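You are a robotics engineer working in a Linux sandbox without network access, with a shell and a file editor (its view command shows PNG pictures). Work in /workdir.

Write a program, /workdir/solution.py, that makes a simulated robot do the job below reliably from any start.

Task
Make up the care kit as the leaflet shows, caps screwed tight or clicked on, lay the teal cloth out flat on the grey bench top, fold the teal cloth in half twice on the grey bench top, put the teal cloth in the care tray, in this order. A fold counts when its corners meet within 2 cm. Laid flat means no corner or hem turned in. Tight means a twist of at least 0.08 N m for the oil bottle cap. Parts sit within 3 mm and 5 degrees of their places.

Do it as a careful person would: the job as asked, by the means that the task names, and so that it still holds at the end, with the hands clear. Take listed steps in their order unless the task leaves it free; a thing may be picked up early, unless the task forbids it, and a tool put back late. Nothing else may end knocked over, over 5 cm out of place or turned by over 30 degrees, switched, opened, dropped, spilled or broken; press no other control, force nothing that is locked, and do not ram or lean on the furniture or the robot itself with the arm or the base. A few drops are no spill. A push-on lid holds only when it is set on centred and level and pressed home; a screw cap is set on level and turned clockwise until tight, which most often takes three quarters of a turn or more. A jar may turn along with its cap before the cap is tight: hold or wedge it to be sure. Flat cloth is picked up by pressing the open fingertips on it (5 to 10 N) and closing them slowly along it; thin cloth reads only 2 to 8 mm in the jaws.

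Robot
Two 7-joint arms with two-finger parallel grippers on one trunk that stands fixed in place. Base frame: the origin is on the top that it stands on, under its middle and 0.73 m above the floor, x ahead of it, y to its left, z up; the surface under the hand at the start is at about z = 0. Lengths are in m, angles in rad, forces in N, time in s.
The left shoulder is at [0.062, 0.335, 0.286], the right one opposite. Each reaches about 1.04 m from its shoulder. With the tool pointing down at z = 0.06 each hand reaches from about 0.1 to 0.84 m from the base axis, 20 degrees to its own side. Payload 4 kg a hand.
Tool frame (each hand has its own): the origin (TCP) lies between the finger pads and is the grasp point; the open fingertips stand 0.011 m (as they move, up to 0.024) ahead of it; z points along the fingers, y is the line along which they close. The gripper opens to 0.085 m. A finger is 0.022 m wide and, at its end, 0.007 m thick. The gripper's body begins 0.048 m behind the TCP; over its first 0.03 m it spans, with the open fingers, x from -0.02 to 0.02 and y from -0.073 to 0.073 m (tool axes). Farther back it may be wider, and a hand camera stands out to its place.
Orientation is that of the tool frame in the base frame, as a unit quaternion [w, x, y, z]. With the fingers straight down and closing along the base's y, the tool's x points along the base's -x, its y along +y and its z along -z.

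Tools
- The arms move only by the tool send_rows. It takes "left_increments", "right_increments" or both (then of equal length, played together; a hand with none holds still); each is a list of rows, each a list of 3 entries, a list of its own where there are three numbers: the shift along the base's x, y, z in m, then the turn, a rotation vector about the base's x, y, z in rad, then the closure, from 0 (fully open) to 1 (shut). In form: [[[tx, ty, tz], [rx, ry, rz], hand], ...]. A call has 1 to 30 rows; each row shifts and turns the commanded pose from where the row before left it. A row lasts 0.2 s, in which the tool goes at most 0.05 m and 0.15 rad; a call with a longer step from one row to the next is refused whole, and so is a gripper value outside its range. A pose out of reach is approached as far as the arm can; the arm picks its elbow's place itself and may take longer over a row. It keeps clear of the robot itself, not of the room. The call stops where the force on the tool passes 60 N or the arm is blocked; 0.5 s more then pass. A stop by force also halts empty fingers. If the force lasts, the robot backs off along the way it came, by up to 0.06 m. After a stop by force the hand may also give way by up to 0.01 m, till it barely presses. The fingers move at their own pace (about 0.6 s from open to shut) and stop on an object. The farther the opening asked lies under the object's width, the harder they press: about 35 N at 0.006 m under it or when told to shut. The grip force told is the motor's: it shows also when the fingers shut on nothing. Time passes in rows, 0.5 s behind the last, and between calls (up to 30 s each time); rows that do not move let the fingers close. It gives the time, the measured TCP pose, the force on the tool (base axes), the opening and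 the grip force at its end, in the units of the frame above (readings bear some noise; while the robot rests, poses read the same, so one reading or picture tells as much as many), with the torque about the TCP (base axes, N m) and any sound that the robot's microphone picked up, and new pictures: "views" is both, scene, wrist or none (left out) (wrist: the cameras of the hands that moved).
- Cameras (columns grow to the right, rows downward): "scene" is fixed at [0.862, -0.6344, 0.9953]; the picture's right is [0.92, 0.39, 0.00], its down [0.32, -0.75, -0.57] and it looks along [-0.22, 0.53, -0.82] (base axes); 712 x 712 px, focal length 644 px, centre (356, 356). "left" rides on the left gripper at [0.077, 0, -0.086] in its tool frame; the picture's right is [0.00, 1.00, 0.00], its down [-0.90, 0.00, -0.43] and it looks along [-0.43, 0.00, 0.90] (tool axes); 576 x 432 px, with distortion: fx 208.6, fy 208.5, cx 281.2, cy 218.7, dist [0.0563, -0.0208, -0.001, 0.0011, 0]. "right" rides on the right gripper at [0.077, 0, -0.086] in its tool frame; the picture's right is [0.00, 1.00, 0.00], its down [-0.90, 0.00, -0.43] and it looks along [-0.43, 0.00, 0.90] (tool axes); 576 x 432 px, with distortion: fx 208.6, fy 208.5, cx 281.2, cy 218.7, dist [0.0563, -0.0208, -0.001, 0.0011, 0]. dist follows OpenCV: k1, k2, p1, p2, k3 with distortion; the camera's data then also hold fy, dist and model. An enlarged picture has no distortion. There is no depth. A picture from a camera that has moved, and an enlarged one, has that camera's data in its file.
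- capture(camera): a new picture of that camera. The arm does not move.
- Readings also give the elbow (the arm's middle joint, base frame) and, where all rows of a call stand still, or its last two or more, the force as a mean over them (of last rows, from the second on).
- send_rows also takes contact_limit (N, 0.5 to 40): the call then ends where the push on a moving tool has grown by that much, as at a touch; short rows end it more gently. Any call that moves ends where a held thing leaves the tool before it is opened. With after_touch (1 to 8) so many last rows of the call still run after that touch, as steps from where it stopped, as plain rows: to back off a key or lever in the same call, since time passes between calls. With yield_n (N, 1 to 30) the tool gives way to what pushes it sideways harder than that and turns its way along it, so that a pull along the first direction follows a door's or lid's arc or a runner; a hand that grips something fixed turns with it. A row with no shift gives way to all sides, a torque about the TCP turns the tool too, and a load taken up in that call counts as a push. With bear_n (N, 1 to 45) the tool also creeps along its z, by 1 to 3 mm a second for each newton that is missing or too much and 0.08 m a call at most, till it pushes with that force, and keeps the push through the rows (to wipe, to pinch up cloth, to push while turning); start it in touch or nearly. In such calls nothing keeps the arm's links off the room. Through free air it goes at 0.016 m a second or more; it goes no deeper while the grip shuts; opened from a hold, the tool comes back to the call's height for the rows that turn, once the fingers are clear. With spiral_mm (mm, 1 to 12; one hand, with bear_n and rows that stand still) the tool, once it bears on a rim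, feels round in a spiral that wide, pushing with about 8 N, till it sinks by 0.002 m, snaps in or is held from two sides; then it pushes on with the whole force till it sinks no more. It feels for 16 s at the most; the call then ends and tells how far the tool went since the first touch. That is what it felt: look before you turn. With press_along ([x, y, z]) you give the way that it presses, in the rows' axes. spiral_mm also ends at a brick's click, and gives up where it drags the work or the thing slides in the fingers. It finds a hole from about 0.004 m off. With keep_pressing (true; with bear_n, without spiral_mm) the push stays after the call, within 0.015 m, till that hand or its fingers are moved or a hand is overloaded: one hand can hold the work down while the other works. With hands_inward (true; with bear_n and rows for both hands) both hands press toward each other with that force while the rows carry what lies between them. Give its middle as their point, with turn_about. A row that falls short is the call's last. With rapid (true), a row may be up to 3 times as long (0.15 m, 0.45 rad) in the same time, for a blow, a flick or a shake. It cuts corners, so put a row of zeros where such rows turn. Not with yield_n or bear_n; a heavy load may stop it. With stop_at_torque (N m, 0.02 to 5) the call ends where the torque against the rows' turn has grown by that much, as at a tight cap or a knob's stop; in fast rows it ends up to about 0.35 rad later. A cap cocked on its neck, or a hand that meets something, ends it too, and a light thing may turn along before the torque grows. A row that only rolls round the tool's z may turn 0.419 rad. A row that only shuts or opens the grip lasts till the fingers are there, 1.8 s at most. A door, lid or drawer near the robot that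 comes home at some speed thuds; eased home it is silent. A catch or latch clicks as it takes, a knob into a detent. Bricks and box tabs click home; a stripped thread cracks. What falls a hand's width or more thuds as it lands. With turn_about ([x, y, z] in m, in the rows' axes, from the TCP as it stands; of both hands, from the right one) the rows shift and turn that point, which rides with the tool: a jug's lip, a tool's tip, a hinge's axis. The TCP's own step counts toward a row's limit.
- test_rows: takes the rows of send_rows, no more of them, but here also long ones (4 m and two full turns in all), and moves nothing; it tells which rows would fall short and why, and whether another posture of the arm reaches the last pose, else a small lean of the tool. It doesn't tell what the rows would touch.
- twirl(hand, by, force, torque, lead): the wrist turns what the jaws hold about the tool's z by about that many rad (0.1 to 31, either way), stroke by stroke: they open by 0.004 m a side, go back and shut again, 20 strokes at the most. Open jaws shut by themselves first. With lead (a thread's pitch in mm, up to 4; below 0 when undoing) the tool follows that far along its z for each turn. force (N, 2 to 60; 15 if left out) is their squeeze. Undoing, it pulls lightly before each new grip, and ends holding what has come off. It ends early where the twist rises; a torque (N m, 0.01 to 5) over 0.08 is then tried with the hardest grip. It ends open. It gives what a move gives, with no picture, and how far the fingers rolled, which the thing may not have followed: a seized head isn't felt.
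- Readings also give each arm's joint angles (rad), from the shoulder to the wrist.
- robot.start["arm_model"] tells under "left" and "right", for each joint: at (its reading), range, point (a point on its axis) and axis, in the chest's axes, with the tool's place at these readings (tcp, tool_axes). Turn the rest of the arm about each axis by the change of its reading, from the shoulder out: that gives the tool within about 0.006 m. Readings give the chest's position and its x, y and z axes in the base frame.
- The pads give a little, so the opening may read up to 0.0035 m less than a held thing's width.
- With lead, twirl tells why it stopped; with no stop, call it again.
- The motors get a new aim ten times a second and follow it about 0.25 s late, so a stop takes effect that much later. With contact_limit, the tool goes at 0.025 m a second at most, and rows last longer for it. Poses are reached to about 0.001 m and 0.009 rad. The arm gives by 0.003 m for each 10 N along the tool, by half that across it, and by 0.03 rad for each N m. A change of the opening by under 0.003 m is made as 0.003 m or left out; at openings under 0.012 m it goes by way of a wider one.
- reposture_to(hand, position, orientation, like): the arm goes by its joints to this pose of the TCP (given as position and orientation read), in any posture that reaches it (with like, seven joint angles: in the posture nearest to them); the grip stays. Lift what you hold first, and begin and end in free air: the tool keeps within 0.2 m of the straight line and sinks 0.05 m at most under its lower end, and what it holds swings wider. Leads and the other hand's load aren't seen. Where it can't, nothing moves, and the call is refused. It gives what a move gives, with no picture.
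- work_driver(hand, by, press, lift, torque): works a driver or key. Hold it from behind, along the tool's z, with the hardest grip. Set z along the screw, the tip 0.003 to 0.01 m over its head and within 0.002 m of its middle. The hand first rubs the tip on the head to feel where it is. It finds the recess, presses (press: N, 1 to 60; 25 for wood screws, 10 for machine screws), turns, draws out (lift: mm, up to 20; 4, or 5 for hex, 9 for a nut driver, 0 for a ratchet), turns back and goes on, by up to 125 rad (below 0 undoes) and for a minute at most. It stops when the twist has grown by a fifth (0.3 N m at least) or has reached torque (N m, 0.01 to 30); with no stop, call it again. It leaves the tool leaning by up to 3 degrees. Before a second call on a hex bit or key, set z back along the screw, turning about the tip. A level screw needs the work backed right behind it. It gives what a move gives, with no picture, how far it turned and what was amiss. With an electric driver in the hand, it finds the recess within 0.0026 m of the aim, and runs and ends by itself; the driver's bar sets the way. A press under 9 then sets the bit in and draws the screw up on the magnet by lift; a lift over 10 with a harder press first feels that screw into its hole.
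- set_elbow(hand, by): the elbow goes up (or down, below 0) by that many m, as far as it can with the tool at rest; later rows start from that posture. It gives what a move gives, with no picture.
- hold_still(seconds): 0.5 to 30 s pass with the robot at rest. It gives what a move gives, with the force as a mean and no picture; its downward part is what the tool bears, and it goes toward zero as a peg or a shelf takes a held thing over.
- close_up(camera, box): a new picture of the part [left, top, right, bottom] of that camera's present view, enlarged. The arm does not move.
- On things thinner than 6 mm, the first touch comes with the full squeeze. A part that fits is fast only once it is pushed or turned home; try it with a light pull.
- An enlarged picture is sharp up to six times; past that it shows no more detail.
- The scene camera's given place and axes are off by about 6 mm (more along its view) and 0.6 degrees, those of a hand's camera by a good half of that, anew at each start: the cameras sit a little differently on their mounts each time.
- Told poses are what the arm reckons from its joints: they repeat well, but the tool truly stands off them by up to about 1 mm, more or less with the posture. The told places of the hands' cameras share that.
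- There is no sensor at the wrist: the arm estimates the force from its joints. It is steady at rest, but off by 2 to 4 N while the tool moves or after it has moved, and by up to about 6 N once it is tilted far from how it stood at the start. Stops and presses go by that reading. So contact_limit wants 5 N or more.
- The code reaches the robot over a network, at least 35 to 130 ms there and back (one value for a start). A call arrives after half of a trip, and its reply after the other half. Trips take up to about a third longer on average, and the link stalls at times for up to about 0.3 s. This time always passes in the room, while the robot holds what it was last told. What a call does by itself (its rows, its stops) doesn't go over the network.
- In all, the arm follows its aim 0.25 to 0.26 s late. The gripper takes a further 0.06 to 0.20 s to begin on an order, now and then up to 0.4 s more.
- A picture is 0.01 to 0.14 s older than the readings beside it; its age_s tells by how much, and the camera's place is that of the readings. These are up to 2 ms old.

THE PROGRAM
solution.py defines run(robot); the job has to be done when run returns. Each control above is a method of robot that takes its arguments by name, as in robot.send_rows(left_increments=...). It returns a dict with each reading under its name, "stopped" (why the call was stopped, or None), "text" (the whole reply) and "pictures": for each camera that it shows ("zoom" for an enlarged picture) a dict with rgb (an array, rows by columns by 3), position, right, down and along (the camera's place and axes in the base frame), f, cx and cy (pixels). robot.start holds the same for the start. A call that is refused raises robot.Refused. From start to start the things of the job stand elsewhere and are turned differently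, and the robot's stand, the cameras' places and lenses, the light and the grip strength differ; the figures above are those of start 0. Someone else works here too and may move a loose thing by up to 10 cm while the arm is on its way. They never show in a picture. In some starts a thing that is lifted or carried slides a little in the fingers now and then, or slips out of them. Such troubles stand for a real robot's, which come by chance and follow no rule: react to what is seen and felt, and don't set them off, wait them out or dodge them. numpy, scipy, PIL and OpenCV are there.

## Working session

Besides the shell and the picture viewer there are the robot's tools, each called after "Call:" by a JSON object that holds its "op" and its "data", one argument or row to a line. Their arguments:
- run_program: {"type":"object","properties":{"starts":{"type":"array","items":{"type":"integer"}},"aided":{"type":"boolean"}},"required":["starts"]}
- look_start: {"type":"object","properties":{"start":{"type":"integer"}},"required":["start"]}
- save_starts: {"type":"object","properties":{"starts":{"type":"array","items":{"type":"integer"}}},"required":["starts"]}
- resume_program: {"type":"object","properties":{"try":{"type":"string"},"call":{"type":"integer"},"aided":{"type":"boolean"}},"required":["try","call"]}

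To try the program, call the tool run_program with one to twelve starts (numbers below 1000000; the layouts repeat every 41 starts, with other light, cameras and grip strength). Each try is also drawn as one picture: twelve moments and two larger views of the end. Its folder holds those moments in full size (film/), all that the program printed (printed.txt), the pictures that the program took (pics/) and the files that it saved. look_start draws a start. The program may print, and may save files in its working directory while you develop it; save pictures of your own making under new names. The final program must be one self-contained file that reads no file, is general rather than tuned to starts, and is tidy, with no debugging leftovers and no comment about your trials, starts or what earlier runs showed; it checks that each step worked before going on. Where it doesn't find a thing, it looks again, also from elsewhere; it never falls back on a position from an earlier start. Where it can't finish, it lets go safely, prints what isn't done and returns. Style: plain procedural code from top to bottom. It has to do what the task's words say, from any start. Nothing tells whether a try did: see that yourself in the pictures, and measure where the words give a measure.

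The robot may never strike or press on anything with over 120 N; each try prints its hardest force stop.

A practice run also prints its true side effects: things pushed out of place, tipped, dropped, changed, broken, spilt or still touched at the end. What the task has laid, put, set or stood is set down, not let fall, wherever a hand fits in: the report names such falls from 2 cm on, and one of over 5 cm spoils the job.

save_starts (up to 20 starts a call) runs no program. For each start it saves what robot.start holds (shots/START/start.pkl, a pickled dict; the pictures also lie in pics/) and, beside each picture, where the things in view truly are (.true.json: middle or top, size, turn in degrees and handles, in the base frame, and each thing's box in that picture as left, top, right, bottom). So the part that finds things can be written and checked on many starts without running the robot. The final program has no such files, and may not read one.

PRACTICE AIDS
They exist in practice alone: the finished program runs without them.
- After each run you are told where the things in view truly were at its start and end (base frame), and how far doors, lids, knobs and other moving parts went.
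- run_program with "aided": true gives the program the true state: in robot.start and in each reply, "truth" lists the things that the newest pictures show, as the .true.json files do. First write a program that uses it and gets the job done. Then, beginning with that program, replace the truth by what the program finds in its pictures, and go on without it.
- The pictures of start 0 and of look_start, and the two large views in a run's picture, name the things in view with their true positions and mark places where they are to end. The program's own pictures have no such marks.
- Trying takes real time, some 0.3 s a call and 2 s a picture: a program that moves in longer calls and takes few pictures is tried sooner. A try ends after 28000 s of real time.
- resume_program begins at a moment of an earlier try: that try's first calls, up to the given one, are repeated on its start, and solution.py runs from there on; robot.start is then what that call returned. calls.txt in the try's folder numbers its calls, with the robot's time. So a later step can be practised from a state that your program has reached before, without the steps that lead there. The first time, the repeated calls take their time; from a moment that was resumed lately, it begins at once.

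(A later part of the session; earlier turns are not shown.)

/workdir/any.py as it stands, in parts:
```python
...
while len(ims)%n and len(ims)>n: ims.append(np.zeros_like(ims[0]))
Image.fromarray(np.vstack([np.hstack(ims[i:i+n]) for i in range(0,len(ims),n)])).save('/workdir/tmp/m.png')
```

View /workdir/runs/042_start32/film.png

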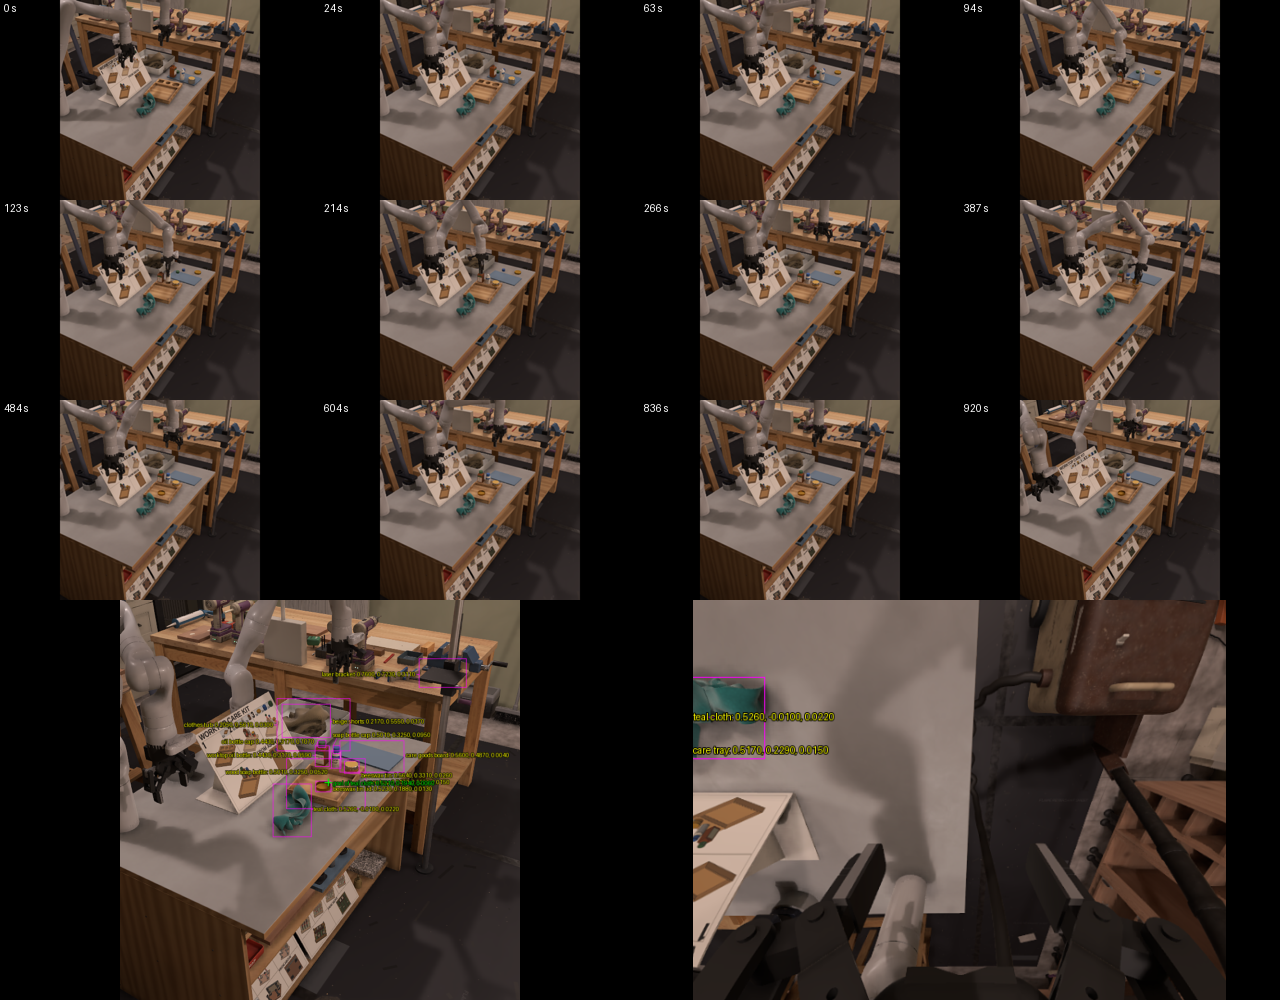

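```bash
cd /workdir; cat src/bb_kit.py
```

```text
# ---------------------------------------------------------------- keeping clear

LOW = {OIL: 0.056, SOAP: 0.046, TIN: 0.0205, OIL_CAP: 0.003, SOAP_CAP: 0.004, LID: 0.0025}
BITE_OF = {OIL: 0.012, SOAP: 0.012, TIN: 0.007, OIL_CAP: 0.007, SOAP_CAP: 0.007, LID: 0.006}
BEARS_AT = {OIL: 0.006, SOAP: 0.006, TIN: 0.006, OIL_CAP: 0.0085, SOAP_CAP: 0.005, LID: 0.005}


def hand_points(gap):
    """Points on the fingers, the gripper's body, its camera and the wrist, in the tool's frame."""
    tip, half = reach_of_tips(gap), gap / 2
    fingers = [(x, s * (half + y), tip - back)
               for back, wide, thick in ((0, 0.011, 0.007), (0.012, 0.011, 0.012), (0.024, 0.011, 0.014), (0.036, 0.014, 0.024),
                                         (0.048, 0.02, 0.034))
               for x in (-wide, 0, wide) for y in (0, thick) for s in (-1, 1)]
    body = [(x, y, z) for x in (-0.02, 0.02) for y in np.linspace(-0.073, 0.073, 9) for z in (-0.048, -0.075)]
    camera = block((55, 80, 102), (-17, 17), (-73, -110)), block((50, 78), (-48, -16, 16, 48), (-130, -170))
    wrist = rings((-80, 43), (-130, 47), (-190, 48), (-250, 48), (-320, 60))[::4]
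    return np.vstack([fingers, body, *camera, wrist])


def off_box(points, c, R, low, high):
    q = (points - c) @ R
    out = np.maximum(vec(*low) - q, q - vec(*high))
    return np.linalg.norm(np.maximum(out, 0), axis=-1) + np.minimum(out.max(-1), 0)


def room(points, but=()):
    """The least distance from these points to anything that stands on the bench or beside it."""
    level = np.eye(3)
    boxes = [(0 * EZ, level, (0, 0.4, 0), (0.367, 0.77, 0.062)), (0 * EZ, level, (0, 0.42, 0), (0.345, 0.75, 0.13)),
             (vec(0.358, 0, 0), rot(-0.63 * EY), (-0.1, -0.11, 0), (0, 0.38, 0.34)),
             (0 * EZ, level, (0.69, 0.65, 0.28), (0.9, 0.9, 0.34))]
    if "board" in S and "board" not in but:
        boxes.append((*S["board"], (-0.125, -0.065, 0), (0.125, 0.065, 0.008)))
    if "tray" not in but:
        boxes += [(*S["tray"], low / 1000, high / 1000) for low, high in (
            (vec(-99, 59, 0), vec(99, 135, 24.4)), (vec(-99, -135, 0), vec(99, 59, 6)), (vec(-99, -135, 0), vec(-93, 59, 30)),
            (vec(93, -135, 0), vec(99, 59, 30)), (vec(-99, -135, 0), vec(99, -129, 30)))]
    gaps = [off_box(points, *box).min() for box in boxes] + [points[..., 2].min() + 0.004 * ("bench" in but)]
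    for name, (c, R) in S["things"].items():
        if name not in but:
            q, r = (points - c) @ R, RADIUS[name]
            if name != OIL:
                q = np.stack([np.hypot(q[..., 0], q[..., 1]), 0 * q[..., 0], q[..., 2]], -1)
            gaps.append(off_box(q, 0 * EZ, level, (-r, -r, 0), (r, r, HEIGHT[name])).min())
    return min(gaps)


def strain(h, p, R):
    """0 for a pose that is easy to reach, 1 at the edge of the reach."""
    span = arm_span(h, p, R)
    return max(0, (span - 0.66) / 0.055, (0.36 - span) / 0.07) ** 2


def raise_elbow():
    """Keeps the left arm above the leaflet."""
    note(S["robot"].set_elbow(hand="left", by=0.15))


def travel(p, R, gap=None):
    """Takes the left hand to a pose by the lowest way that passes clear, going round things while it carries a part."""
    start, R0, load = S["left"]["aim"], S["left"]["aim_R"], S["held"]
    points, stops = hand_points(max(S["left"]["gap"], gap or 0)), []
    if load:
        points = np.vstack([points, S["grip"][0] + np.vstack(PIECES[load])[::3] @ S["grip"][1].T])
        stops = [c + far * heading(a) for c, far in ((p, 0.08), ((start + p) / 2, 0.09)) for a in np.arange(8) * np.pi / 4]
        stops = [q for q in stops if 0.41 < q[0] < 0.68 and (in_compartment(q) or S["tray"][0][1] < q[1] < 0.66)]
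    rolling, tilted, ways = 0.3 * roll_along("left", [(p, R)])[1][0], R[2, 2] > -0.85, []
    for z, stop, turn_at in itertools.product(np.arange(min(start[2], p[2]), 0.33, 0.012), [p] + stops, (1, 3)):
        high = max(z, p[2], 0.18 * tilted)
        corners = np.array([start, at(start, max(z, start[2])), at(stop, high if stop is p else z), at(stop, high), at(p, high), p])
        lengths = np.linalg.norm(np.diff(corners, axis=0), axis=1)
        lengths[turn_at] = max(lengths[turn_at], rolling)
        ways.append((lengths @ (corners[1:, 2] + corners[:-1, 2]), corners[1:], [R0] * turn_at + [R] * (5 - turn_at)))
    for _, corners, axes in sorted(ways, key=lambda way: way[0]):
        legs = [{"left": (q, leaned("left", q, A) if q[2] > p[2] else A, gap), "speed": 0.18} for q, A in zip(corners, axes)]
        swept = rows_for(legs[:1] + [dict(leg, speed=0.08) for leg in legs[1:4]])["left"][len(rows_for(legs[:1])["left"]) - 1:]
        if room(np.array([q + points @ A.T for q, A, _ in swept]), [load]) > 0.011:
            break
    trace("WAY", corners[:4])
    legs = [part for leg in legs for part in (leg, {})][:-1]
    if tilted and done(move(*legs[:-1])):
        raise_elbow()
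        return done(move(legs[-1]))
    return not tilted and done(move(*legs))


# ---------------------------------------------------------------- looking for the parts

def look_round(h, centre, stations, radius):
    """Pictures of a spot from places round it, taken in the order that suits the wrist."""
    if abs(wrap(yaw_of(S[h]["R"]) - stations[-1][3])) < abs(wrap(yaw_of(S[h]["R"]) - stations[0][3])):
        stations = stations[::-1]
    views = []
    if S[h]["p"][2] < 0.2:
        go(h, at(S[h]["p"], 0.22), down(yaw_of(S[h]["R"])) if S[h]["p"][2] > 0.12 else None)
    for x, y, z, yaw in stations:
        p = hand_for_eye(centre + vec(x, y, z), down(yaw))
        go(h, p, leaned(h, p, down(yaw)), None if S["held"] else OPEN)
        views.append(snap(h, centre, radius, 0.0))
    return views


def look_over_goods(shift):
    stations = ((-0.1, 0, 0.4, 0), (-0.02, 0.15, 0.4, -np.pi / 2), (0.07, 0, 0.4, -np.pi), (-0.02, -0.16, 0.4, -1.5 * np.pi))
    return look_round("left", GOODS + shift * EY, stations, 0.28)


def calibrate_left():
    """Finds the tray, and from its edges as seen from far and near the camera's true place on the hand."""
    for shift in (0, -0.16, 0.08):
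        views = look_over_goods(shift)
        set_white(views)
        if find_tray(views, np.zeros(6)):
            near = [(*(0.04 * heading(yaw))[:2], 0.22, yaw) for yaw in (-0.25 * np.pi, -0.75 * np.pi, -1.25 * np.pi)]
            views += look_round("left", S["tray"][0], near, 0.18)
            if keep_tray(*fit_tray(*S["tray"], views, S["left"]["mount"])):
                return
    raise Failed("the tray was not found")


def look_for_tray():
    if not any(find_tray(look_over_goods(shift)) for shift in (0, -0.16, 0.08)):
        raise Failed("the tray was not found")


def off_seat(name):
    """How far a part is beside its place, how far above it, and how far it leans."""
    c, R = S["things"][name]
    off = middle_of(name, c, R) - middle_of(name, *seat_of(name))
    return norm(off[:2]), off[2], np.arccos(np.clip(R[2, 2], -1, 1))


def is_home(name):
    beside, above, lean = off_seat(name)
    return beside < 0.003 and abs(above) < 0.002 and lean < 0.08 + 0.06 * (name in CLOSES)


def survey():
    """Finds the tray, the board and the parts anew, and looks again from elsewhere while something is missing."""
    missing = ["tray"]
    for shift in (0, 0.08, -0.16, -0.4):
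        views = look_over_goods(shift)
        if "tray" in missing:
            if not find_tray(views):
                continue
            board = rectangle(views, "board", 0.008)
            if board:
                S["board"] = board[0], rot(EZ * board[1])
            missing = [LID, OIL_CAP, SOAP_CAP, OIL, TIN, SOAP]
        for name in missing:
            capped = any(CLOSES.get(cap) == name and off_seat(cap)[0] < 0.015 for cap in S["things"])
            if not (capped and name in S["placed"]):
                find_part(name, views)
        missing = [name for name in missing if name not in S["things"]]
        if not missing:
            break
    trace("survey")
    if missing:
        raise Failed("not found: " + ", ".join(missing))
    S["placed"] = [name for name in S["placed"] if is_home(name)]


def follow(name):
    """Looks whether a loose part is still where it was, and takes its place anew from close by."""
    c, R = S["things"][name]
    v = snap("left", middle_of(name, c, R), 0.5 * np.hypot(HEIGHT[name], 2 * RADIUS[name]) + 0.012)
    upright = R[2, 2] > 0.9999
    loose = (0.004, 0.004, 1e-4, 1e-3, 1e-3, 0.1) if upright else (0.001, 0.001, 0.001, 0.01, 0.01, 0.02)
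    c1, R1, merit = fit_part(name, c, R, [v], (0.004, 0.003, 0.002, 0.001, 0.001), loose)
    trace("FOLLOW", name, merit, 1000 * (c1 - c), np.degrees(rotvec(R1 @ R.T)))
    S["things"][name] = c1, R1
    return merit > 0.7


# ---------------------------------------------------------------- making up the kit

def grasp_on(name, side, lean, low, short=0.0, off=0.0):
    """The tool's pose in a part's own frame; short and off shift it back and sideways."""
    R = down(side, lean)
    hold = low + BITE_OF[name] * np.cos(lean) + 0.011 * abs(np.sin(lean))
    bite = BITE_OF[name]
    if abs(lean) > 1:
        hold, bite = (low - 0.008 if name in (OIL, SOAP) else HEIGHT[name] / 2), 0.007
    return hold * EZ + R @ vec(off, 0, bite - short - reach_of_tips(2 * RADIUS[name])), R


def tool_for(c, R):
    """The tool's pose that brings the part in the hand to the pose c, R."""
    axes = R @ S["grip"][1].T
    return c - axes @ S["grip"][0], axes


def aside_spot():
    return S["tray"][0] + S["tray"][1] @ vec(0, -0.04, 0.006)


def stance_for(grasp):
    """How a part in this grasp can be set aside: upright, upside down or on its side."""
    way = grasp[1][:, 2]
    if not -0.6 < way[2] < 0.8:
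        return rot(EX * np.pi * (way[2] > 0))
    up = -unit(at(way, 0))
    return np.array([-EZ, np.cross(up, -EZ), up])


def ways_to_set(name, grasp, aside, before=()):
    """Poses for a part held in this grasp, on its seat or aside in the tray's compartment, the easiest first."""
    points, ways = grasp[0] + hand_points(2 * RADIUS[name] + 0.008) @ grasp[1].T, []
    stance = stance_for(grasp) if aside else np.eye(3)
    lying, upended = abs(stance[2, 2]) < 0.5, stance[2, 2] < -0.5
    for yaw in np.arange(0, 2 * np.pi, np.pi / 2 if name == OIL and not aside else np.pi / 12):
        c, R = seat_of(name)[0], S["tray"][1] @ rot(EZ * yaw) @ stance
        if aside:
            c = aside_spot() + EZ * (RADIUS[name] if lying else HEIGHT[name] / 2) - R[:, 2] * HEIGHT[name] / 2
        p, axes = c + R @ grasp[0], R @ grasp[1]
        clear = room(c + points @ R.T, (name, "tray", CLOSES.get(name)))
        most, turns = roll_along("left", [*before, (p, axes)])
        cost = 3 * strain("left", p + 0.035 * EZ, axes) + 300 * max(0, 0.012 - clear) + 0.06 * sum(turns) + 2 * max(0, most - 2.6)
        if lying:
            cost += 7 + 3 * strain("left", c + 0.04 * (EZ + R[:, 2]), frame(-R[:, 2] - EZ, np.cross(R[:, 2], EZ)))
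        elif aside:
            cost += 2 + 10 * upended
        elif name in CLOSES:
            cost += 0.5 * (axes[:, 1] @ S["tray"][1][:, 0]) ** 2 + 20 * max(0, 0.9 + axes[2, 2])
        else:
            cost += 0.9 * min(1, 3 * abs(np.sin(yaw) if name == OIL else wrap(yaw)))
        ways.append((cost, c, R))
    return sorted(ways, key=lambda way: way[0])


def ways_to_take(name):
    """Grasps that keep clear of all else, each with its cost and the opening to come in with."""
    c, R = S["things"][name]
    width, ways = 2 * RADIUS[name], []
    mine = [name, CLOSES.get(name)] if off_seat(name)[0] < 0.02 else [name]
    sides = np.arange(4) * np.pi / 2 if name == OIL else bearing(np.cross(R[2], EZ)) + np.arange(24) * np.pi / 12
    lows = (LOW[name], LOW[name] - 0.02) if name in (OIL, SOAP) else (LOW[name],)
    leans = np.radians([*range(-48, 49, 12), 90, -90, 132, -132, *range(156, 205, 12)])
    for lean, side, low in itertools.product(leans, sides, lows):
        axes = R @ down(side, lean)
        tilt = np.arccos(np.clip(-axes[2, 2], -1, 1))
        if tilt > 0.96 or (low < LOW[name] and abs(lean) < 0.8):
            continue
        for short, slack, off in (*itertools.product((0, 0.003), (0.02, 0.009), [0]), (0.003, 0.009, 0.006), (0.003, 0.009, -0.006)):
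            grasp = grasp_on(name, side, lean, low, short, off)
            p = c + R @ grasp[0]
            points = p + np.vstack([hand_points(width + slack), hand_points(width)[:60]]) @ axes.T
            clear = min(room(points, (*mine, "bench", "board")), room(points, mine) + 0.004)
            if clear > 0.001:
                clear = min(clear, room(points - vec(0.025, 0.04, 0.055, 0.08)[:, None, None] * axes[:, 2], mine))
            if clear > 0.001:
                cost = min(lean ** 2 + 1.2 * abs(lean), 1.7) + 0.7 * tilt ** 2 + 0.7 * axes[2, 1] ** 2 + 150 * short + 400 * abs(off)
                cost += 3 * strain("left", p - 0.06 * axes[:, 2], axes) + 500 * max(0, 0.006 - clear) + 20 * max(0, 0.02 - clear)
                ways.append((cost + 20 * (LOW[name] - low + 0.02 - slack), grasp, width + slack))
            if clear > 0.005:
                break
    return sorted(ways, key=lambda way: way[0])


def plan_grasp(name):
    """The grasp and opening that suit both taking a part and setting it down, and whether it has to go aside first; or None.

    A grasp that was tried on the same spot before counts as a worse one.
    """
    c, R = S["things"][name]
    plans = []
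    for cost, grasp, gap in ways_to_take(name):
        if len(plans) > 8 and cost > min(plan[0] for plan in plans):
            break
        pose = c + R @ grasp[0], R @ grasp[1]
        cost += 4 * sum(norm(p - pose[0]) < 0.012 and norm(rotvec(axes @ pose[1].T)) < 0.5 for p, axes in S["tried"])
        for aside in (False, True) if grasp[1][2, 2] < -0.6 else (True,):
            futile = (aside and abs(R[2, 2] - stance_for(grasp)[2, 2]) < 0.05) * 0.3 / (0.015 + norm((c - aside_spot())[:2]))
            plans.append((cost + futile + ways_to_set(name, grasp, aside, [pose])[0][0], grasp, gap, aside, pose))
    for cost, grasp, gap, aside, (p, axes) in sorted(plans, key=lambda plan: plan[0])[:8]:
        if cost < 24.5 and reachable({"left": (p - 0.06 * axes[:, 2], axes)}, {"left": (p,)}):
            S["tried"].append((p, axes))
            trace("PLAN", name, cost, np.degrees(np.arccos(-grasp[1][2, 2])), gap, aside, axes[:, 2], np.degrees(yaw_of(axes)))
            return grasp, gap, aside
    return None


def draw_out(name):
    """Presses the shut fingertips on a part that no grasp fits round, and draws it to where there is more room."""
    c, R = S["things"][name]
    points = c + np.vstack(PIECES[name]) @ R.T
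    top = at(middle_of(name, c, R), points[:, 2].max())

    def trouble(shift):
        S["things"][name] = c + shift, R
        if room(np.array([points + t * shift + 0.004 * EZ for t in (0.25, 0.5, 0.75, 1)]), [name]) < -0.002:
            return np.inf
        return min([50] + [way[0] for way in ways_to_take(name)])

    def awkwardness(axes):
        p = top - reach_of_tips(0) * axes[:, 2]
        clear = room(np.array([p + t * shift + hand_points(0) @ axes.T for t in (0, 0.5, 1)]), [name])
        roll = roll_along("left", [(p, axes)])[0]
        return 500 * max(0, 0.004 - clear) + 3 * axes[2, 2] + 3 * strain("left", p, axes) + max(roll, 2.6)

    shift = min((0.045 * heading(a) for a in np.arange(12) * np.pi / 6), key=trouble)
    S["things"][name] = c, R
    axes = min((down(yaw, lean) for yaw in np.arange(16) * np.pi / 8 for lean in (0, 0.3, -0.3)), key=awkwardness)
    p = top - reach_of_tips(0) * axes[:, 2]
    trace("DRAW", name, shift, axes[:, 2], np.degrees(yaw_of(axes)), awkwardness(axes))
    if awkwardness(axes) < 4 and travel(p + 0.02 * EZ, axes, 0.0):
        go("left", p - 0.004 * EZ, contact_limit=5)
        move({"left": (S["left"]["p"] + shift,), "speed": 0.04}, bear_n=5, press_along=[0, 0, -1])
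        go("left", S["left"]["p"] + 0.06 * EZ, speed=0.1)


def holding(name):
    return abs(S["left"]["gap"] - 2 * RADIUS[name] + 0.002) < 0.005


def let_go(name, by=0.075):
    """Opens the left hand a little and draws it back along its fingers."""
    go("left", gap=2 * RADIUS[name] + 0.01)
    go("left", S["left"]["p"] - by * S["left"]["R"][:, 2], speed=0.15)
    S["held"] = None


def take(name, grasp, gap):
    depth = ((np.vstack(PIECES[name]) - grasp[0]) @ -grasp[1][:, 2]).max()
    for back in (depth + 0.085, depth + 0.04, 0):
        c, R = S["things"][name]
        axes = R @ grasp[1]
        p = c + R @ grasp[0] - back * axes[:, 2]
        if back > depth + 0.05:
            arrived = travel(p, leaned("left", p, axes), gap)
        else:
            arrived = done(go("left", p, axes, speed=0.15 if back else 0.1))
        if not arrived or (back and not follow(name)):
            go("left", S["left"]["p"] - 0.05 * S["left"]["R"][:, 2])
            return False
    go("left", gap=0.0)
    trace("GRIP", name, S["left"]["gap"], S["left"]["force"])
    if not holding(name):
        let_go(name)
        return False
    p, axes = S["left"]["p"], S["left"]["R"]
    own = frame(axes.T @ R[:, 2] * (1, 0, 1), grasp[1][1])
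    height = (p - c) @ R[:, 2]
    S["grip"] = axes.T @ (c + R[:, 2] * height - p) * (1, 0, 1) - own[:, 2] * height, own
    S["held"] = name
    del S["things"][name]
    return True


def in_hand():
    return S["left"]["p"] + S["left"]["R"] @ S["grip"][0], S["left"]["R"] @ S["grip"][1]


def check_grip(name):
    """Looks how the part sits in the fingers, and tells whether it was seen. Only a clear slide changes its height or lean."""
    c, R = in_hand()
    v = snap("left", middle_of(name, c, R), 0.5 * np.hypot(HEIGHT[name], 2 * RADIUS[name]) + 0.012)
    across = abs(R.T @ S["left"]["R"][:, 1]) * (1, 1, 0)
    fine = (0.003, 0.002, 0.001, 0.0007)
    near = fit_part(name, c, R, [v], (0.004, *fine), (0.003, 0.003, 0.0003, 1e-5, 1e-5, 0.005))
    loose = (*(0.008 - 0.006 * across), *(0.005 + 0.15 * across))
    free = max((fit_part(name, c - drop * EZ, R, [v], (0.006, 0.004, *fine), loose) for drop in (0, 0.006, 0.012)), key=lambda t: t[2])
    shift = norm(middle_of(name, *free[:2]) - middle_of(name, *near[:2]))
    tilt = HEIGHT[name] * norm(free[1][:, 2] - R[:, 2])
    slid = free[2] > near[2] + 0.2 and max(shift, tilt) > 0.003
    trace("INHAND", name, near[2], 1000 * (near[0] - c), free[2], 1000 * (free[0] - c), np.degrees(rotvec(free[1] @ R.T)), slid)
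    c, R, _ = free if slid else near
    trace("img", "hand", drawn(v, name, c, R))
    S["grip"] = S["left"]["R"].T @ (c - S["left"]["p"]), S["left"]["R"].T @ R
    return max(near[2], free[2]) > 0.35


def steer(c, R):
    """Brings the part in the hand to a pose, making up for what the arm falls short by."""
    p, axes = tool_for(c, R)
    left = S["left"]
    go("left", left["aim"] + p - left["p"], axes @ left["R"].T @ left["aim_R"], speed=0.1)


def best_way(name, aside):
    return ways_to_set(name, (-S["grip"][1].T @ S["grip"][0], S["grip"][1].T), aside)[0][1:]


def set_aside(name):
    """Sets the part in the hand down in the tray's compartment, from where it can be taken anew."""
    c, R = best_way(name, True)
    if travel(*tool_for(c + 0.035 * EZ, R)):
        go("left", S["left"]["aim"] - 0.045 * EZ, contact_limit=6)
    S["things"][name] = in_hand()
    let_go(name)


def push_down(force, rows=8, **options):
    """Pushes straight down with a force for a while, and eases off again."""
    move({"left": (), "rows": rows}, bear_n=force, press_along=[0, 0, -1], **options)
    go("left", S["left"]["p"] + EZ * 0.00025 * max(S["left"]["force"][2], 0))
    resync("left")


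def clicked():
    return "snap" in S["heard"] or "click" in S["heard"]


def set_in(name, first_go):
    """Carries the part in the hand to its place and lowers it till it bears; tells whether it went in."""
    own = S["tray"][1].T @ best_way(name, False)[1]
    depth = SUNK.get(name, RIM - 0.006)

    def above(height):
        return seat_of(name)[0] + EZ * (depth + height), S["tray"][1] @ own

    def went_in():
        trace("DEPTH", name, 1000 * (in_hand()[0] - seat_of(name)[0]))
        return in_hand()[0][2] - seat_of(name)[0][2] < BEARS_AT[name] or clicked()

    if not (travel(*tool_for(*above(0.018))) and holding(name) and check_grip(name)):
        return False
    S["things"][name] = in_hand()
    v = snap("left", at(seat_of(name)[0], RIM), 0.11, 0.0)
    seen = keep_tray(*fit(tray_edges, *S["tray"], [v], (0.004, 0.003, 0.002, 0.001, 0.0007), (0.005, 0.005, 0.0003, 1e-4, 1e-4, 0.03)))
    del S["things"][name]
    if first_go and not seen:
        look_for_tray()
        return False
    for height in (0.005, 0.003):
        steer(*above(height))
    trace("AIM", 1000 * (in_hand()[0] - above(height)[0]), np.degrees(rotvec(in_hand()[1] @ above(0)[1].T)))
    S["heard"] = ""
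    go("left", S["left"]["aim"] - EZ * (depth + 0.006), contact_limit=8)
    if holding(name) and not went_in():
        push_down(10, 2, spiral_mm=2.5)
    if holding(name) and not went_in():
        go("left", S["left"]["p"] + 0.02 * EZ, speed=0.1)
        return False
    return holding(name)


def press_home(name):
    """Presses a cap that sits on its container home with the shut fingertips."""
    top = seat_of(name)[0] + EZ * (HEIGHT[name] + reach_of_tips(0))
    if not travel(top + 0.015 * EZ, down(yaw_of(S["left"]["R"])), 0.0):
        return False
    S["heard"] = ""
    go("left", top - 0.004 * EZ, contact_limit=6)
    for force in (20, 36):
        if not clicked():
            push_down(force)
    height = S["left"]["p"][2] - top[2]
    trace("PRESS", name, clicked(), 1000 * height)
    go("left", S["left"]["p"] + 0.04 * EZ)
    return clicked() or height < 0.001


def screw_tight():
    """Takes the oil bottle's cap from straight above and turns it till the twist rises."""
    cap = middle_of(OIL_CAP, *S["things"][OIL_CAP])
    p = cap + EZ * (grasp_on(OIL_CAP, 0, 0, LOW[OIL_CAP])[0][2] - HEIGHT[OIL_CAP] / 2)
    R, gap = down(yaw_of(S["left"]["R"])), 2 * RADIUS[OIL_CAP] + 0.01
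    if norm(S["left"]["p"] - p) > 0.03 and not travel(p + 0.04 * EZ, R, gap):
        return False
    go("left", p, R, gap, speed=0.1)
    to_go = 2 * np.pi * off_seat(OIL_CAP)[1] / 0.003
    for by in (float(np.clip(to_go, 1.5, 11.5)), 1.5, 1.5, 1.5, 1.5, 1.5):
        reply = note(S["robot"].twirl(hand="left", by=by, force=20, torque=0.13, lead=3))
        resync("left")
        S["left"]["grip"] = closure(S["left"]["gap"])
        trace("TWIRL", reply["fingers rolled"], reply["stopped"], S["left"]["p"])
        if reply["stopped"]:
            break
    let_go(OIL_CAP)
    return "twist" in (reply["stopped"] or "")


def put_in_place(name):
    """One go at a part; tells whether it felt as it should."""
    beside, above, lean = off_seat(name)
    if name in CLOSES and beside < 0.003 and above < BEARS_AT[name] and lean < 0.14:
        return screw_tight() if name == OIL_CAP else press_home(name)
    plan = plan_grasp(name)
    if plan is None:
        draw_out(name)
        return False
    grasp, gap, aside = plan
    if not take(name, grasp, gap):
        return False
    if aside or not any(holding(name) and set_in(name, k == 0) for k in range(3)):
        set_aside(name) if holding(name) else let_go(name)
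        return False
    S["things"][name] = in_hand()
    if name == OIL_CAP:
        S["things"][name] = at(seat_of(name)[0], min(in_hand()[0][2], seat_of(name)[0][2] + 0.006)), seat_of(name)[1]
        go("left", gap=2 * RADIUS[name] + 0.01)
        return screw_tight()
    if name in CLOSES and not clicked():
        push_down(17)
    let_go(name)
    return name not in CLOSES or clicked() or press_home(name)


def by_joints(h):
    """Takes an arm by its joints to an easy posture on its own side."""
    x, y, z, w = Rotation.from_matrix(down(-np.pi)).as_quat()
    with suppress(S["robot"].Refused):
        note(S["robot"].reposture_to(hand=h, position=[0.5, 0.42 * SIDE_OF[h], 0.33], orientation=[w, x, y, z],
                                     like=[0.4, 0.4, 0.5, 1.5, -0.2, 1.3, 0.3]))
    resync(h)


def ready_arms():
    move({h: (at(S[h]["p"], 0.33), None, OPEN) for h in HANDS}, {"right": (vec(0.45, -0.22, 0.33), down(-np.pi / 2))})
    if abs(S["left"]["q"][0] - 0.5) > 0.8 or S["left"]["q"][6] > 0:
        by_joints("left")


def make_kit():
    """Stands the containers in their pockets and closes them; each part counts once it is both felt and seen home."""
    calibrate_left()
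    for _ in range(24):
        survey()
        todo = [name for name in (TIN, OIL, SOAP, OIL_CAP, SOAP_CAP, LID) if name not in S["placed"]]
        if not todo:
            return
        if put_in_place(todo[0]):
            S["placed"].append(todo[0])
    raise Failed("not in place: " + ", ".join(todo))
```

```bash
cd /workdir; wc -l runs/042_start32/calls.txt runs/042_start35/calls.txt; cut -c1-150 runs/042_start32/calls.txt | sed -n 215,345p; cat runs/042_start35/printed.txt
```

```text
  496 runs/042_start32/calls.txt
  507 runs/042_start35/calls.txt
 1003 total
215 360.6 s send_rows
216 361.3 s send_rows
217 367.3 s send_rows
218 367.4 s close_up
219 367.5 s close_up
220 368.3 s send_rows
221 369.1 s send_rows
222 370.3 s send_rows
223 387.4 s send_rows
224 388.2 s send_rows
225 389.1 s send_rows
226 389.9 s send_rows
227 392.5 s send_rows
228 392.5 s close_up
229 392.6 s close_up
230 393.4 s send_rows
231 394.2 s send_rows
232 395.4 s send_rows
233 412.6 s send_rows
234 413.3 s send_rows
235 414.2 s send_rows
236 415.1 s send_rows
237 418.5 s send_rows
238 420.7 s send_rows
239 421.7 s send_rows
240 423.0 s send_rows
241 424.3 s send_rows
242 426.6 s send_rows
243 426.7 s close_up
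244 434.0 s send_rows
245 435.2 s send_rows
246 435.2 s close_up
247 438.0 s send_rows
248 438.1 s close_up
249 440.9 s send_rows
250 440.9 s close_up
251 445.3 s test_rows
252 449.2 s send_rows
253 449.3 s close_up
254 450.3 s send_rows
255 451.3 s send_rows
256 452.8 s send_rows
257 452.9 s close_up
258 455.6 s send_rows
259 455.7 s close_up
260 458.5 s send_rows
261 458.5 s close_up
262 461.3 s send_rows
263 461.4 s close_up
264 465.9 s test_rows
265 470.7 s send_rows
266 470.8 s close_up
267 471.7 s send_rows
268 472.9 s send_rows
269 475.8 s send_rows
270 475.9 s close_up
271 478.6 s send_rows
272 478.7 s close_up
273 481.5 s send_rows
274 481.6 s close_up
275 484.3 s send_rows
276 484.4 s close_up
277 488.7 s test_rows
278 493.1 s send_rows
279 493.2 s close_up
280 494.3 s send_rows
281 495.3 s send_rows
282 497.7 s send_rows
283 497.8 s close_up
284 500.6 s send_rows
285 500.6 s close_up
286 503.4 s send_rows
287 503.6 s close_up
288 506.4 s send_rows
289 506.4 s close_up
290 510.8 s test_rows
291 517.6 s send_rows
292 518.5 s send_rows
293 518.6 s close_up
294 519.6 s send_rows
295 520.7 s send_rows
296 524.6 s send_rows
297 524.7 s close_up
298 527.5 s send_rows
299 527.5 s close_up
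300 530.3 s send_rows
301 530.4 s close_up
302 533.1 s send_rows
303 533.2 s close_up
304 537.5 s test_rows
305 543.9 s send_rows
306 543.9 s close_up
307 544.9 s send_rows
308 545.9 s send_rows
309 549.0 s send_rows
310 549.1 s close_up
311 551.9 s send_rows
312 552.0 s close_up
313 554.7 s send_rows
314 554.8 s close_up
315 557.6 s send_rows
316 557.6 s close_up
317 562.2 s test_rows
318 566.4 s send_rows
319 566.5 s close_up
320 567.5 s send_rows
321 568.6 s send_rows
322 570.4 s send_rows
323 570.4 s close_up
324 573.2 s send_rows
325 573.2 s close_up
326 576.2 s send_rows
327 576.2 s close_up
328 579.0 s send_rows
329 579.1 s close_up
330 583.5 s test_rows
331 587.5 s send_rows
332 587.5 s close_up
333 588.5 s send_rows
334 589.6 s send_rows
335 591.0 s send_rows
336 591.0 s close_up
337 593.8 s send_rows
338 593.9 s close_up
339 596.9 s send_rows
340 597.0 s close_up
341 599.7 s send_rows
342 599.8 s close_up
343 604.1 s test_rows
344 608.3 s send_rows
345 608.3 s close_up
Not done: make up the kit; fold the cloth and put it in the tray (not in place: soap bottle cap, tin lid).
```

```bash
cd /workdir; ls runs/042_start32/pics/*.png | sed 's/.*\///; s/_zoom.png//' | tr '\n' ' '; echo; ls runs/042_start35/pics/*.png | sed 's/.*\///; s/_zoom.png//' | tr '\n' ' '; cat runs/042_start32/pics/003_zoom.json; cat src/e_run.py; cat src/z_dev.py; cat exp_drop.py; cat build.sh
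```

```text
000_left.png 000_right.png 000_scene.png 003 006 008 011 013 015 018 022 024 027 029 033 035 041 042 053 055 058 060 064 066 071 072 084 086 089 091 095 097 102 103 112 114 117 119 123 125 129 130 145 149 151 153 157 159 163 164 178 180 183 185 188 190 195 196 199 201 203 205 210 212 214 216 219 224 226 228 230 234 236 240 241 251 252 262 263 278 282 284 286 289 293 295 298 300 303 307 309 311 314 317 321 323 325 327 332 336 338 340 342 346 350 352 354 356 359 363 366 368 370 373 377 379 381 383 387 391 393 395 397 400 404 408 410 412 415 419 422 424 427 430 434 436 438 440 445 447 451 452 461 462 472 473 488 490 492 494 497 502 504 506 508 511 515 518 520 522 526 530 532 534 536 539 
000_left.png 000_right.png 000_scene.png 005 008 010 013 015 018 020 024 026 029 031 035 037 043 044 054 057 059 062 066 068 073 074 083 086 088 091 095 097 102 103 112 114 116 119 123 125 130 131 144 147 150 152 155 157 162 164 166 168 172 174 187 189 191 193 199 201 213 215 217 220 223 225 235 237 239 241 244 246 256 258 260 262 271 273 275 277 281 283 292 294 297 299 304 306 318 320 322 324 329 331 343 345 347 349 352 354 364 366 368 370 379 382 384 386 389 391 401 403 405 407 416 419 421 423 426 428 438 440 442 444 453 456 458 460 464 466 476 478 480 482 489 492 494 497 502 504 515 517 519 521 530 532 534 536 541 543 {"position": [0.4518, 0.4203, 0.401], "right": [-0.0005, 1.0, -0.0021], "down": [0.9038, 0.0013, 0.4278], "along": [0.4278, -0.0017, -0.9038], "f": 327.0, "cx": 288.8, "cy": 330.1, "age_s": 0.031}

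# ---------------------------------------------------------------- the job

def run(robot):
    begin(robot)
    trace("begin", robot)
    to_do = ["make up the kit", "fold the cloth and put it in the tray"]
    try:
        ready_arms()
        make_kit()
        to_do.pop(0)
        put_cloth_away()
        to_do = ["check the kit at the end"]
        survey()
        if len(S["placed"]) < len(NAMES):
            raise Failed("no longer in place: " + ", ".join(name for name in NAMES if name not in S["placed"]))
        print("The kit is made up, and the cloth lies folded in the tray.")
    except (Failed, robot.Refused) as failure:
        if S["held"] and holding(S["held"]):
            set_aside(S["held"])
        part_hands()
        print("Not done: %s (%s)." % ("; ".join(to_do), failure))
    trace("finish")

# ---- development helpers
import time, pickle, os
from PIL import Image
T0=time.time(); CNT=[0]; TRUTH={}
def fmt(x):
    if isinstance(x,np.ndarray): return str(np.round(x,4).tolist())
    if isinstance(x,(float,np.floating)): return str(round(float(x),4))
    if isinstance(x,(list,tuple)): return '('+' '.join(fmt(y) for y in x)+')'
    if isinstance(x,dict): return '{'+' '.join(str(k)+':'+fmt(y) for k,y in x.items())+'}'
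    return str(x)
def log(*a):
    with open('log.txt','a') as f: f.write(' '.join(fmt(x) for x in a)+'\n')
def keep_truth(reply):
    for t in reply.get('truth') or []:
        TRUTH[t['name']+(' top' if 'top' in t and t['name']=='care tray' else '')]=t
def trace(kind,*a):
    if kind=='move':
        reply,poses=a; off={h:miss(h)>0.014 for h in poses}
        keep_truth(reply); S['clock']=reply['clock']
        extra=reply['text'].split('chest axes')[1].split('\n',1)[1:]
        log('  mv t=%.1f w=%d'%(reply['clock'],time.time()-T0),*[(h[0],len(poses[h]),S[h]['p'],'e',np.round(1000*(S[h]['p']-S[h]['aim']),1),'gap',S[h]['gap'],S[h]['squeeze'],'F',S[h]['force'],'q7',S[h]['q'][6],'el',round(S[h]['elbow'][2],3),'OFF' if off[h] else '') for h in poses],*[e[:400].replace('\n',' ') for e in extra if not e.startswith('stops so far') or reply['stopped']])
    elif kind=='snap':
        reply,v=a
        keep_truth(reply)
        CNT[0]+=1; v['id']=CNT[0]
        ok,buf=cv2.imencode('.png',v['rgb'][...,::-1]); open('v%03d.png'%CNT[0],'wb').write(buf.tobytes())
        pickle.dump(dict({k:x for k,x in v.items() if k!='rgb'},truth=dict(TRUTH)),open('v%03d.pkl'%CNT[0],'wb'))
        log('  snap',CNT[0],v['camera'])
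    elif kind=='test':
        if 'every row' not in a[0]: log('  test',a[0][:330].replace('\n',' '))
    elif kind=='found':
        n=a[0]; t=TRUTH.get(TN[n])
        if n not in S['things']: log('NOTFOUND',*a)
        else:
            c,R=S['things'][n]
            log('found',n,a[1],middle_of(n,c,R),'tilt %.1f yaw %.0f'%(np.degrees(np.arccos(min(1,R[2,2]))),np.degrees(bearing(R[:,0]))),*(('err',np.round(1000*(middle_of(n,c,R)-t['centre']),1),t['tilt'],t['yaw']) if t else ()))
    elif kind=='survey':
        log('SURVEY t=%d'%(time.time()-T0),[(n,np.round(np.array(off_seat(n))*(1000,1000,57),1)) for n in S['placed'][-1:] if n in S['things']])
    elif kind=='stage':
        snap('scene',a[1],a[2]); C=np.array(TRUTH['teal cloth']['own_corners']) if 'teal cloth' in TRUTH else None
        if C is not None: log('STAGE',a[0],CNT[0],np.round(1000*C).astype(int).tolist(),np.round(1000*np.sort([norm(C[i]-C[j]) for i in range(4) for j in range(i)])).astype(int).tolist())
    elif kind=='fan':
        v,corner,out=a; C=np.array(TRUTH['teal cloth']['own_corners']) if 'teal cloth' in TRUTH else None
        with open('fans.txt','a') as f: f.write(repr(dict(id=v['id'],corner=corner.tolist(),out=out.tolist()))+'\n')
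    elif kind=='way': S.setdefault('ways',[]).append(a)
    elif kind=='waysin': log('WAYSIN',[w for w in sorted(S.pop('ways'),key=lambda w:w[0])[:2]])
    elif kind=='begin': keep_truth(a[0].start); S['sid']=start_id(); S['wall']=2700
    elif kind=='finish':
        snap('scene',S['tray'][0],0.2); log('FINISH',S.get('clock'),time.time()-T0)
        for k,t in TRUTH.items():
            if k in TN.values() or k in ('care tray','teal cloth'): log('END',t)
    elif kind=='img':
        Image.fromarray(a[1]).save('d%03d_%s.png'%(CNT[0],a[0]))
    else: log(kind,*a)
IDS={(0.4754, 0.432, 0.3127): 0, (0.3919, 0.5143, 0.3505): 1, (0.4647, 0.5045, 0.2773): 2, (0.3949, 0.3744, 0.3131): 3, (0.4372, 0.4503, 0.3449): 4, (0.4168, 0.3496, 0.292): 5, (0.4627, 0.4927, 0.2627): 6, (0.4794, 0.5658, 0.2987): 7, (0.442, 0.4768, 0.2466): 8, (0.4069, 0.477, 0.3294): 9, (0.4994, 0.4907, 0.326): 10, (0.4241, 0.5352, 0.335): 11, (0.4317, 0.4536, 0.2793): 12, (0.516, 0.4579, 0.2992): 13, (0.4185, 0.4665, 0.3023): 14, (0.4406, 0.4909, 0.2819): 15, (0.4945, 0.5117, 0.2654): 16, (0.4664, 0.5258, 0.2838): 17, (0.2601, 0.7613, 0.2477): 18, (0.4245, 0.4613, 0.2662): 19, (0.4976, 0.4952, 0.251): 20, (0.4447, 0.4432, 0.2562): 21, (0.3929, 0.427, 0.3225): 22, (0.4583, 0.5027, 0.334): 23, (0.4159, 0.4688, 0.2643): 24, (0.4575, 0.5974, 0.2679): 25, (0.4112, 0.4731, 0.278): 26, (0.3949, 0.4362, 0.3239): 27, (0.4059, 0.4524, 0.288): 28, (0.3978, 0.3708, 0.3398): 29}
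def start_id(): return IDS.get(tuple(S["robot"].start["left_position"]),-1)

def dev_begin(robot):
    if 'left_position' not in robot.start or 'right_position' not in robot.start: robot.start.update(robot.hold_still(seconds=0.5))
    begin(robot); keep_truth(robot.start); S['sid']=start_id(); S['wall']=4000
    if not all(c in (robot.start.get('pictures') or {}) for c in ('left','right','scene')):
        pics={}
        for c in ('left','right','scene'):
            r=note(robot.capture(camera=c)); pics[c]=r['pictures'][c]; keep_truth(r)
        S['first']=dict(note(robot.hold_still(seconds=0.5)),pictures=pics)
    for h in HANDS:
        if S[h]['gap']<0.012: S[h]['grip']=1.0
class Enough(Failed): pass
def show(P,marks=(),text=''):
    v=S['dbg']; centre=at(P.mean(0),0); centre=free_middle() if centre[1]<0.15 else centre; half=0.24
    img,_=plan_view(v,centre,half,0.003); img=np.clip(img*(130/max(np.median(img[img>0]),1)),0,255).astype(np.uint8)
    def px(k): q=((vec(*k[:2])-centre[:2]+half)*1000).astype(int); return int(q[1]),int(q[0])
    t=TRUTH.get('teal cloth'); text='%d %s A%.2f'%(S['sid'],text,spread(P))
    for q in P[::6]: cv2.circle(img,px(q),1,(255,255,255),-1)
    if t:
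        for i,k in enumerate(t['own_corners']):
            cv2.circle(img,px(k),4,(255,0,0),2); cv2.putText(img,'%d'%i,(px(k)[0]+5,px(k)[1]),0,0.8,(255,255,0),2)
        C=np.array(t['own_corners']); d=np.sort([norm(C[i]-C[j]) for i in range(4) for j in range(i)])
        log('TRUTH',text,t['lies_open'],t['top_z'],'pairs',np.round(1000*d),t['own_corners']); text+=' o%.2f'%(t['lies_open'])
    for m in marks: cv2.circle(img,px(m),9,(255,255,255),3)
    img=np.ascontiguousarray(img[20:460]); cv2.putText(img,text,(3,435),0,0.9,(255,255,255),2)
    S['shown']=S.get('shown',0)+1
    trace('img','%02d_plan'%S['shown'],img)
    if (S.get('clock',0)>S.get('until',1e9) or time.time()-T0>S.get('wall',1e9)) and text.split()[1] in ('ends','hem','scr','one'): raise Enough()
def drawn(v,name,c,R):
    img=v['rgb'].copy(); P,n=edges_of(name)(c,R,v)
    for u in project(v,c+P@R.T):
        if in_picture(v,u): img[int(round(u[1])),int(round(u[0]))]=(0,255,0)
    return img
TN={OIL:'worktop oil bottle',SOAP:'wood soap bottle',TIN:'beeswax tin',OIL_CAP:'oil bottle cap',SOAP_CAP:'soap bottle cap',LID:'beeswax tin lid'}

def run_no():
    import re
    m=re.findall(r'(\d\d\d)_',os.getcwd()); return int(m[-1]) if m else -1

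def ray(v, pixel):
    return unit(v["R"] @ vec((pixel[0] + 0.5 - v["cx"]) / v["f"], (pixel[1] + 0.5 - v["cy"]) / v["fy"], 1))



def run(robot):
    begin(robot); trace('begin',robot)
    sid=S['sid']; rng=np.random.default_rng(sid+7)
    full = sid in (25,28)
    order=(TIN, OIL, SOAP, OIL_CAP, SOAP_CAP, LID) if full else [(TIN,LID),(OIL,OIL_CAP),(SOAP,SOAP_CAP)][sid%3]
    drops=0 if full else 3
    try:
        ready_arms(); calibrate_left()
        for _ in range(24):
            if time.time()-T0>1050: log('WALL'); break
            survey()
            todo=[n for n in order if n not in S['placed']]
            log('TODO',todo,time.time()-T0)
            if not todo: log('ALLHOME'); break
            name=todo[0]
            if name in CLOSES and drops and S['things'][name][1][2,2]>0.9 and off_seat(name)[0]>0.02:
                plan=plan_grasp(name)
                if plan and take(name,plan[0],plan[1]):
                    drops-=1
                    where=S['tray'][0]+S['tray'][1]@vec(rng.uniform(-.06,.06),rng.uniform(-.1,.04),0) if sid%2 else vec(rng.uniform(.42,.6),rng.uniform(.3,.6),0)
                    if room(np.array([at(where,.012)]),['bench','board','tray'])<0.02: where=aside_spot()
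                    go('left',at(S['left']['p'],.2))
                    R=down(-np.pi/2*1.0,rng.uniform(.7,1.1)) 
                    go('left',at(where,.2),down(-np.pi/2)); go('left',at(where,.17),R)
                    go('left',gap=OPEN); S['held']=None; log('DROPPED',name,where)
                    go('left',at(where,.25),down(-np.pi/2))
                continue
            if name in CLOSES and S['things'][name][1][2,2]<0.9: drops=0
            if put_in_place(name): S['placed'].append(name)
    except (Failed, robot.Refused) as f:
        log('FAILED',f)
    trace('finish')
#!/bin/bash
cd /workdir; cat src/*.py "$@" > solution.py; python3 -c "import ast;ast.parse(open('solution.py').read())"; wc -l solution.py; date
```

```bash
cd /workdir; cat > sheet.py <<'E'
import sys,cv2,numpy as np
run,size=sys.argv[1],int(sys.argv[2]); ims=[]
for a in sys.argv[3:]:
    s,ids=a.split(':')
    for i in ids.split(','):
        im=cv2.imread('runs/%s_start%s/pics/%03d_zoom.png'%(run,s,int(i)))
        k=size/max(im.shape[:2]); im=cv2.resize(im,None,fx=k,fy=k,interpolation=cv2.INTER_AREA)
        o=np.zeros((size,size,3),np.uint8); o[:im.shape[0],:im.shape[1]]=im
        cv2.putText(o,'%s:%s'%(s,i),(3,16),0,0.55,(0,255,255),1); ims.append(o)
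n=max(1,1500//size)
while len(ims)%n: ims.append(np.zeros_like(ims[0]))
cv2.imwrite('tmp/m.png',np.vstack([np.hstack(ims[i:i+n]) for i in range(0,len(ims),n)]))
E
python3 sheet.py 042 300 32:224,226,228,230,234,236,240,241,251,252,262,263,278,282,284,286,289,293,295,298,300,303,317,332,346; cp tmp/m.png tmp/m32.png; python3 sheet.py 042 300 35:152,155,157,162,164,166,168,172,174,187,189,191,193,199,201,213,215,217,220,223,225,235,237,244,246; cp tmp/m.png tmp/m35.png; cut -c1-100 runs/042_start35/calls.txt | sed -n 130,260p | awk '{printf "%s %s %s; ", $1,$2,$4}'
```

```text
130 252.1 send_rows; 131 252.2 close_up; 132 253.2 send_rows; 133 254.3 send_rows; 134 257.1 send_rows; 135 257.1 close_up; 136 260.8 send_rows; 137 260.8 close_up; 138 263.6 send_rows; 139 263.7 close_up; 140 266.5 send_rows; 141 266.6 close_up; 142 268.9 test_rows; 143 273.5 send_rows; 144 273.6 close_up; 145 274.6 send_rows; 146 274.7 close_up; 147 275.8 send_rows; 148 277.5 send_rows; 149 287.0 send_rows; 150 292.9 send_rows; 151 299.1 send_rows; 152 309.6 send_rows; 153 311.4 send_rows; 154 313.1 send_rows; 155 314.5 send_rows; 156 316.4 send_rows; 157 316.4 close_up; 158 319.2 send_rows; 159 319.3 close_up; 160 322.1 send_rows; 161 322.1 close_up; 162 324.9 send_rows; 163 325.0 close_up; 164 330.1 test_rows; 165 334.9 send_rows; 166 336.6 set_elbow; 167 337.7 send_rows; 168 337.8 close_up; 169 338.8 send_rows; 170 338.9 close_up; 171 339.9 send_rows; 172 341.5 send_rows; 173 347.5 send_rows; 174 348.9 set_elbow; 175 350.2 send_rows; 176 352.5 send_rows; 177 353.4 send_rows; 178 354.6 send_rows; 179 355.9 send_rows; 180 358.5 send_rows; 181 358.6 close_up; 182 361.4 send_rows; 183 361.5 close_up; 184 365.1 send_rows; 185 365.1 close_up; 186 368.0 send_rows; 187 368.1 close_up; 188 369.4 test_rows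; 189 373.7 send_rows; 190 373.8 close_up; 191 374.8 send_rows; 192 374.9 close_up; 193 375.9 send_rows; 194 377.8 send_rows; 195 380.2 send_rows; 196 382.5 send_rows; 197 383.5 send_rows; 198 384.8 send_rows; 199 386.0 send_rows; 200 388.4 send_rows; 201 388.4 close_up; 202 391.2 send_rows; 203 391.3 close_up; 204 394.1 send_rows; 205 394.1 close_up; 206 396.9 send_rows; 207 397.0 close_up; 208 398.2 test_rows; 209 402.2 send_rows; 210 402.3 close_up; 211 403.3 send_rows; 212 403.4 close_up; 213 404.4 send_rows; 214 405.6 send_rows; 215 407.9 send_rows; 216 410.3 send_rows; 217 411.3 send_rows; 218 412.4 send_rows; 219 413.6 send_rows; 220 415.1 send_rows; 221 415.2 close_up; 222 418.0 send_rows; 223 418.1 close_up; 224 420.9 send_rows; 225 420.9 close_up; 226 423.7 send_rows; 227 423.8 close_up; 228 436.2 send_rows; 229 441.2 send_rows; 230 442.9 send_rows; 231 444.7 send_rows; 232 445.9 send_rows; 233 447.2 send_rows; 234 448.7 send_rows; 235 448.8 close_up; 236 451.6 send_rows; 237 451.7 close_up; 238 454.5 send_rows; 239 454.5 close_up; 240 457.3 send_rows; 241 457.4 close_up; 242 459.4 test_rows; 243 464.0 send_rows; 244 464.0 close_up; 245 465.0 send_rows; 246 465.1 close_up; 247 466.1 send_rows; 248 467.5 send_rows; 249 469.9 send_rows; 250 472.2 send_rows; 251 473.2 send_rows; 252 474.5 send_rows; 253 475.7 send_rows; 254 478.5 send_rows; 255 478.6 close_up; 256 481.4 send_rows; 257 481.5 close_up; 258 484.3 send_rows; 259 484.4 close_up; 260 487.1 send_rows; 
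```

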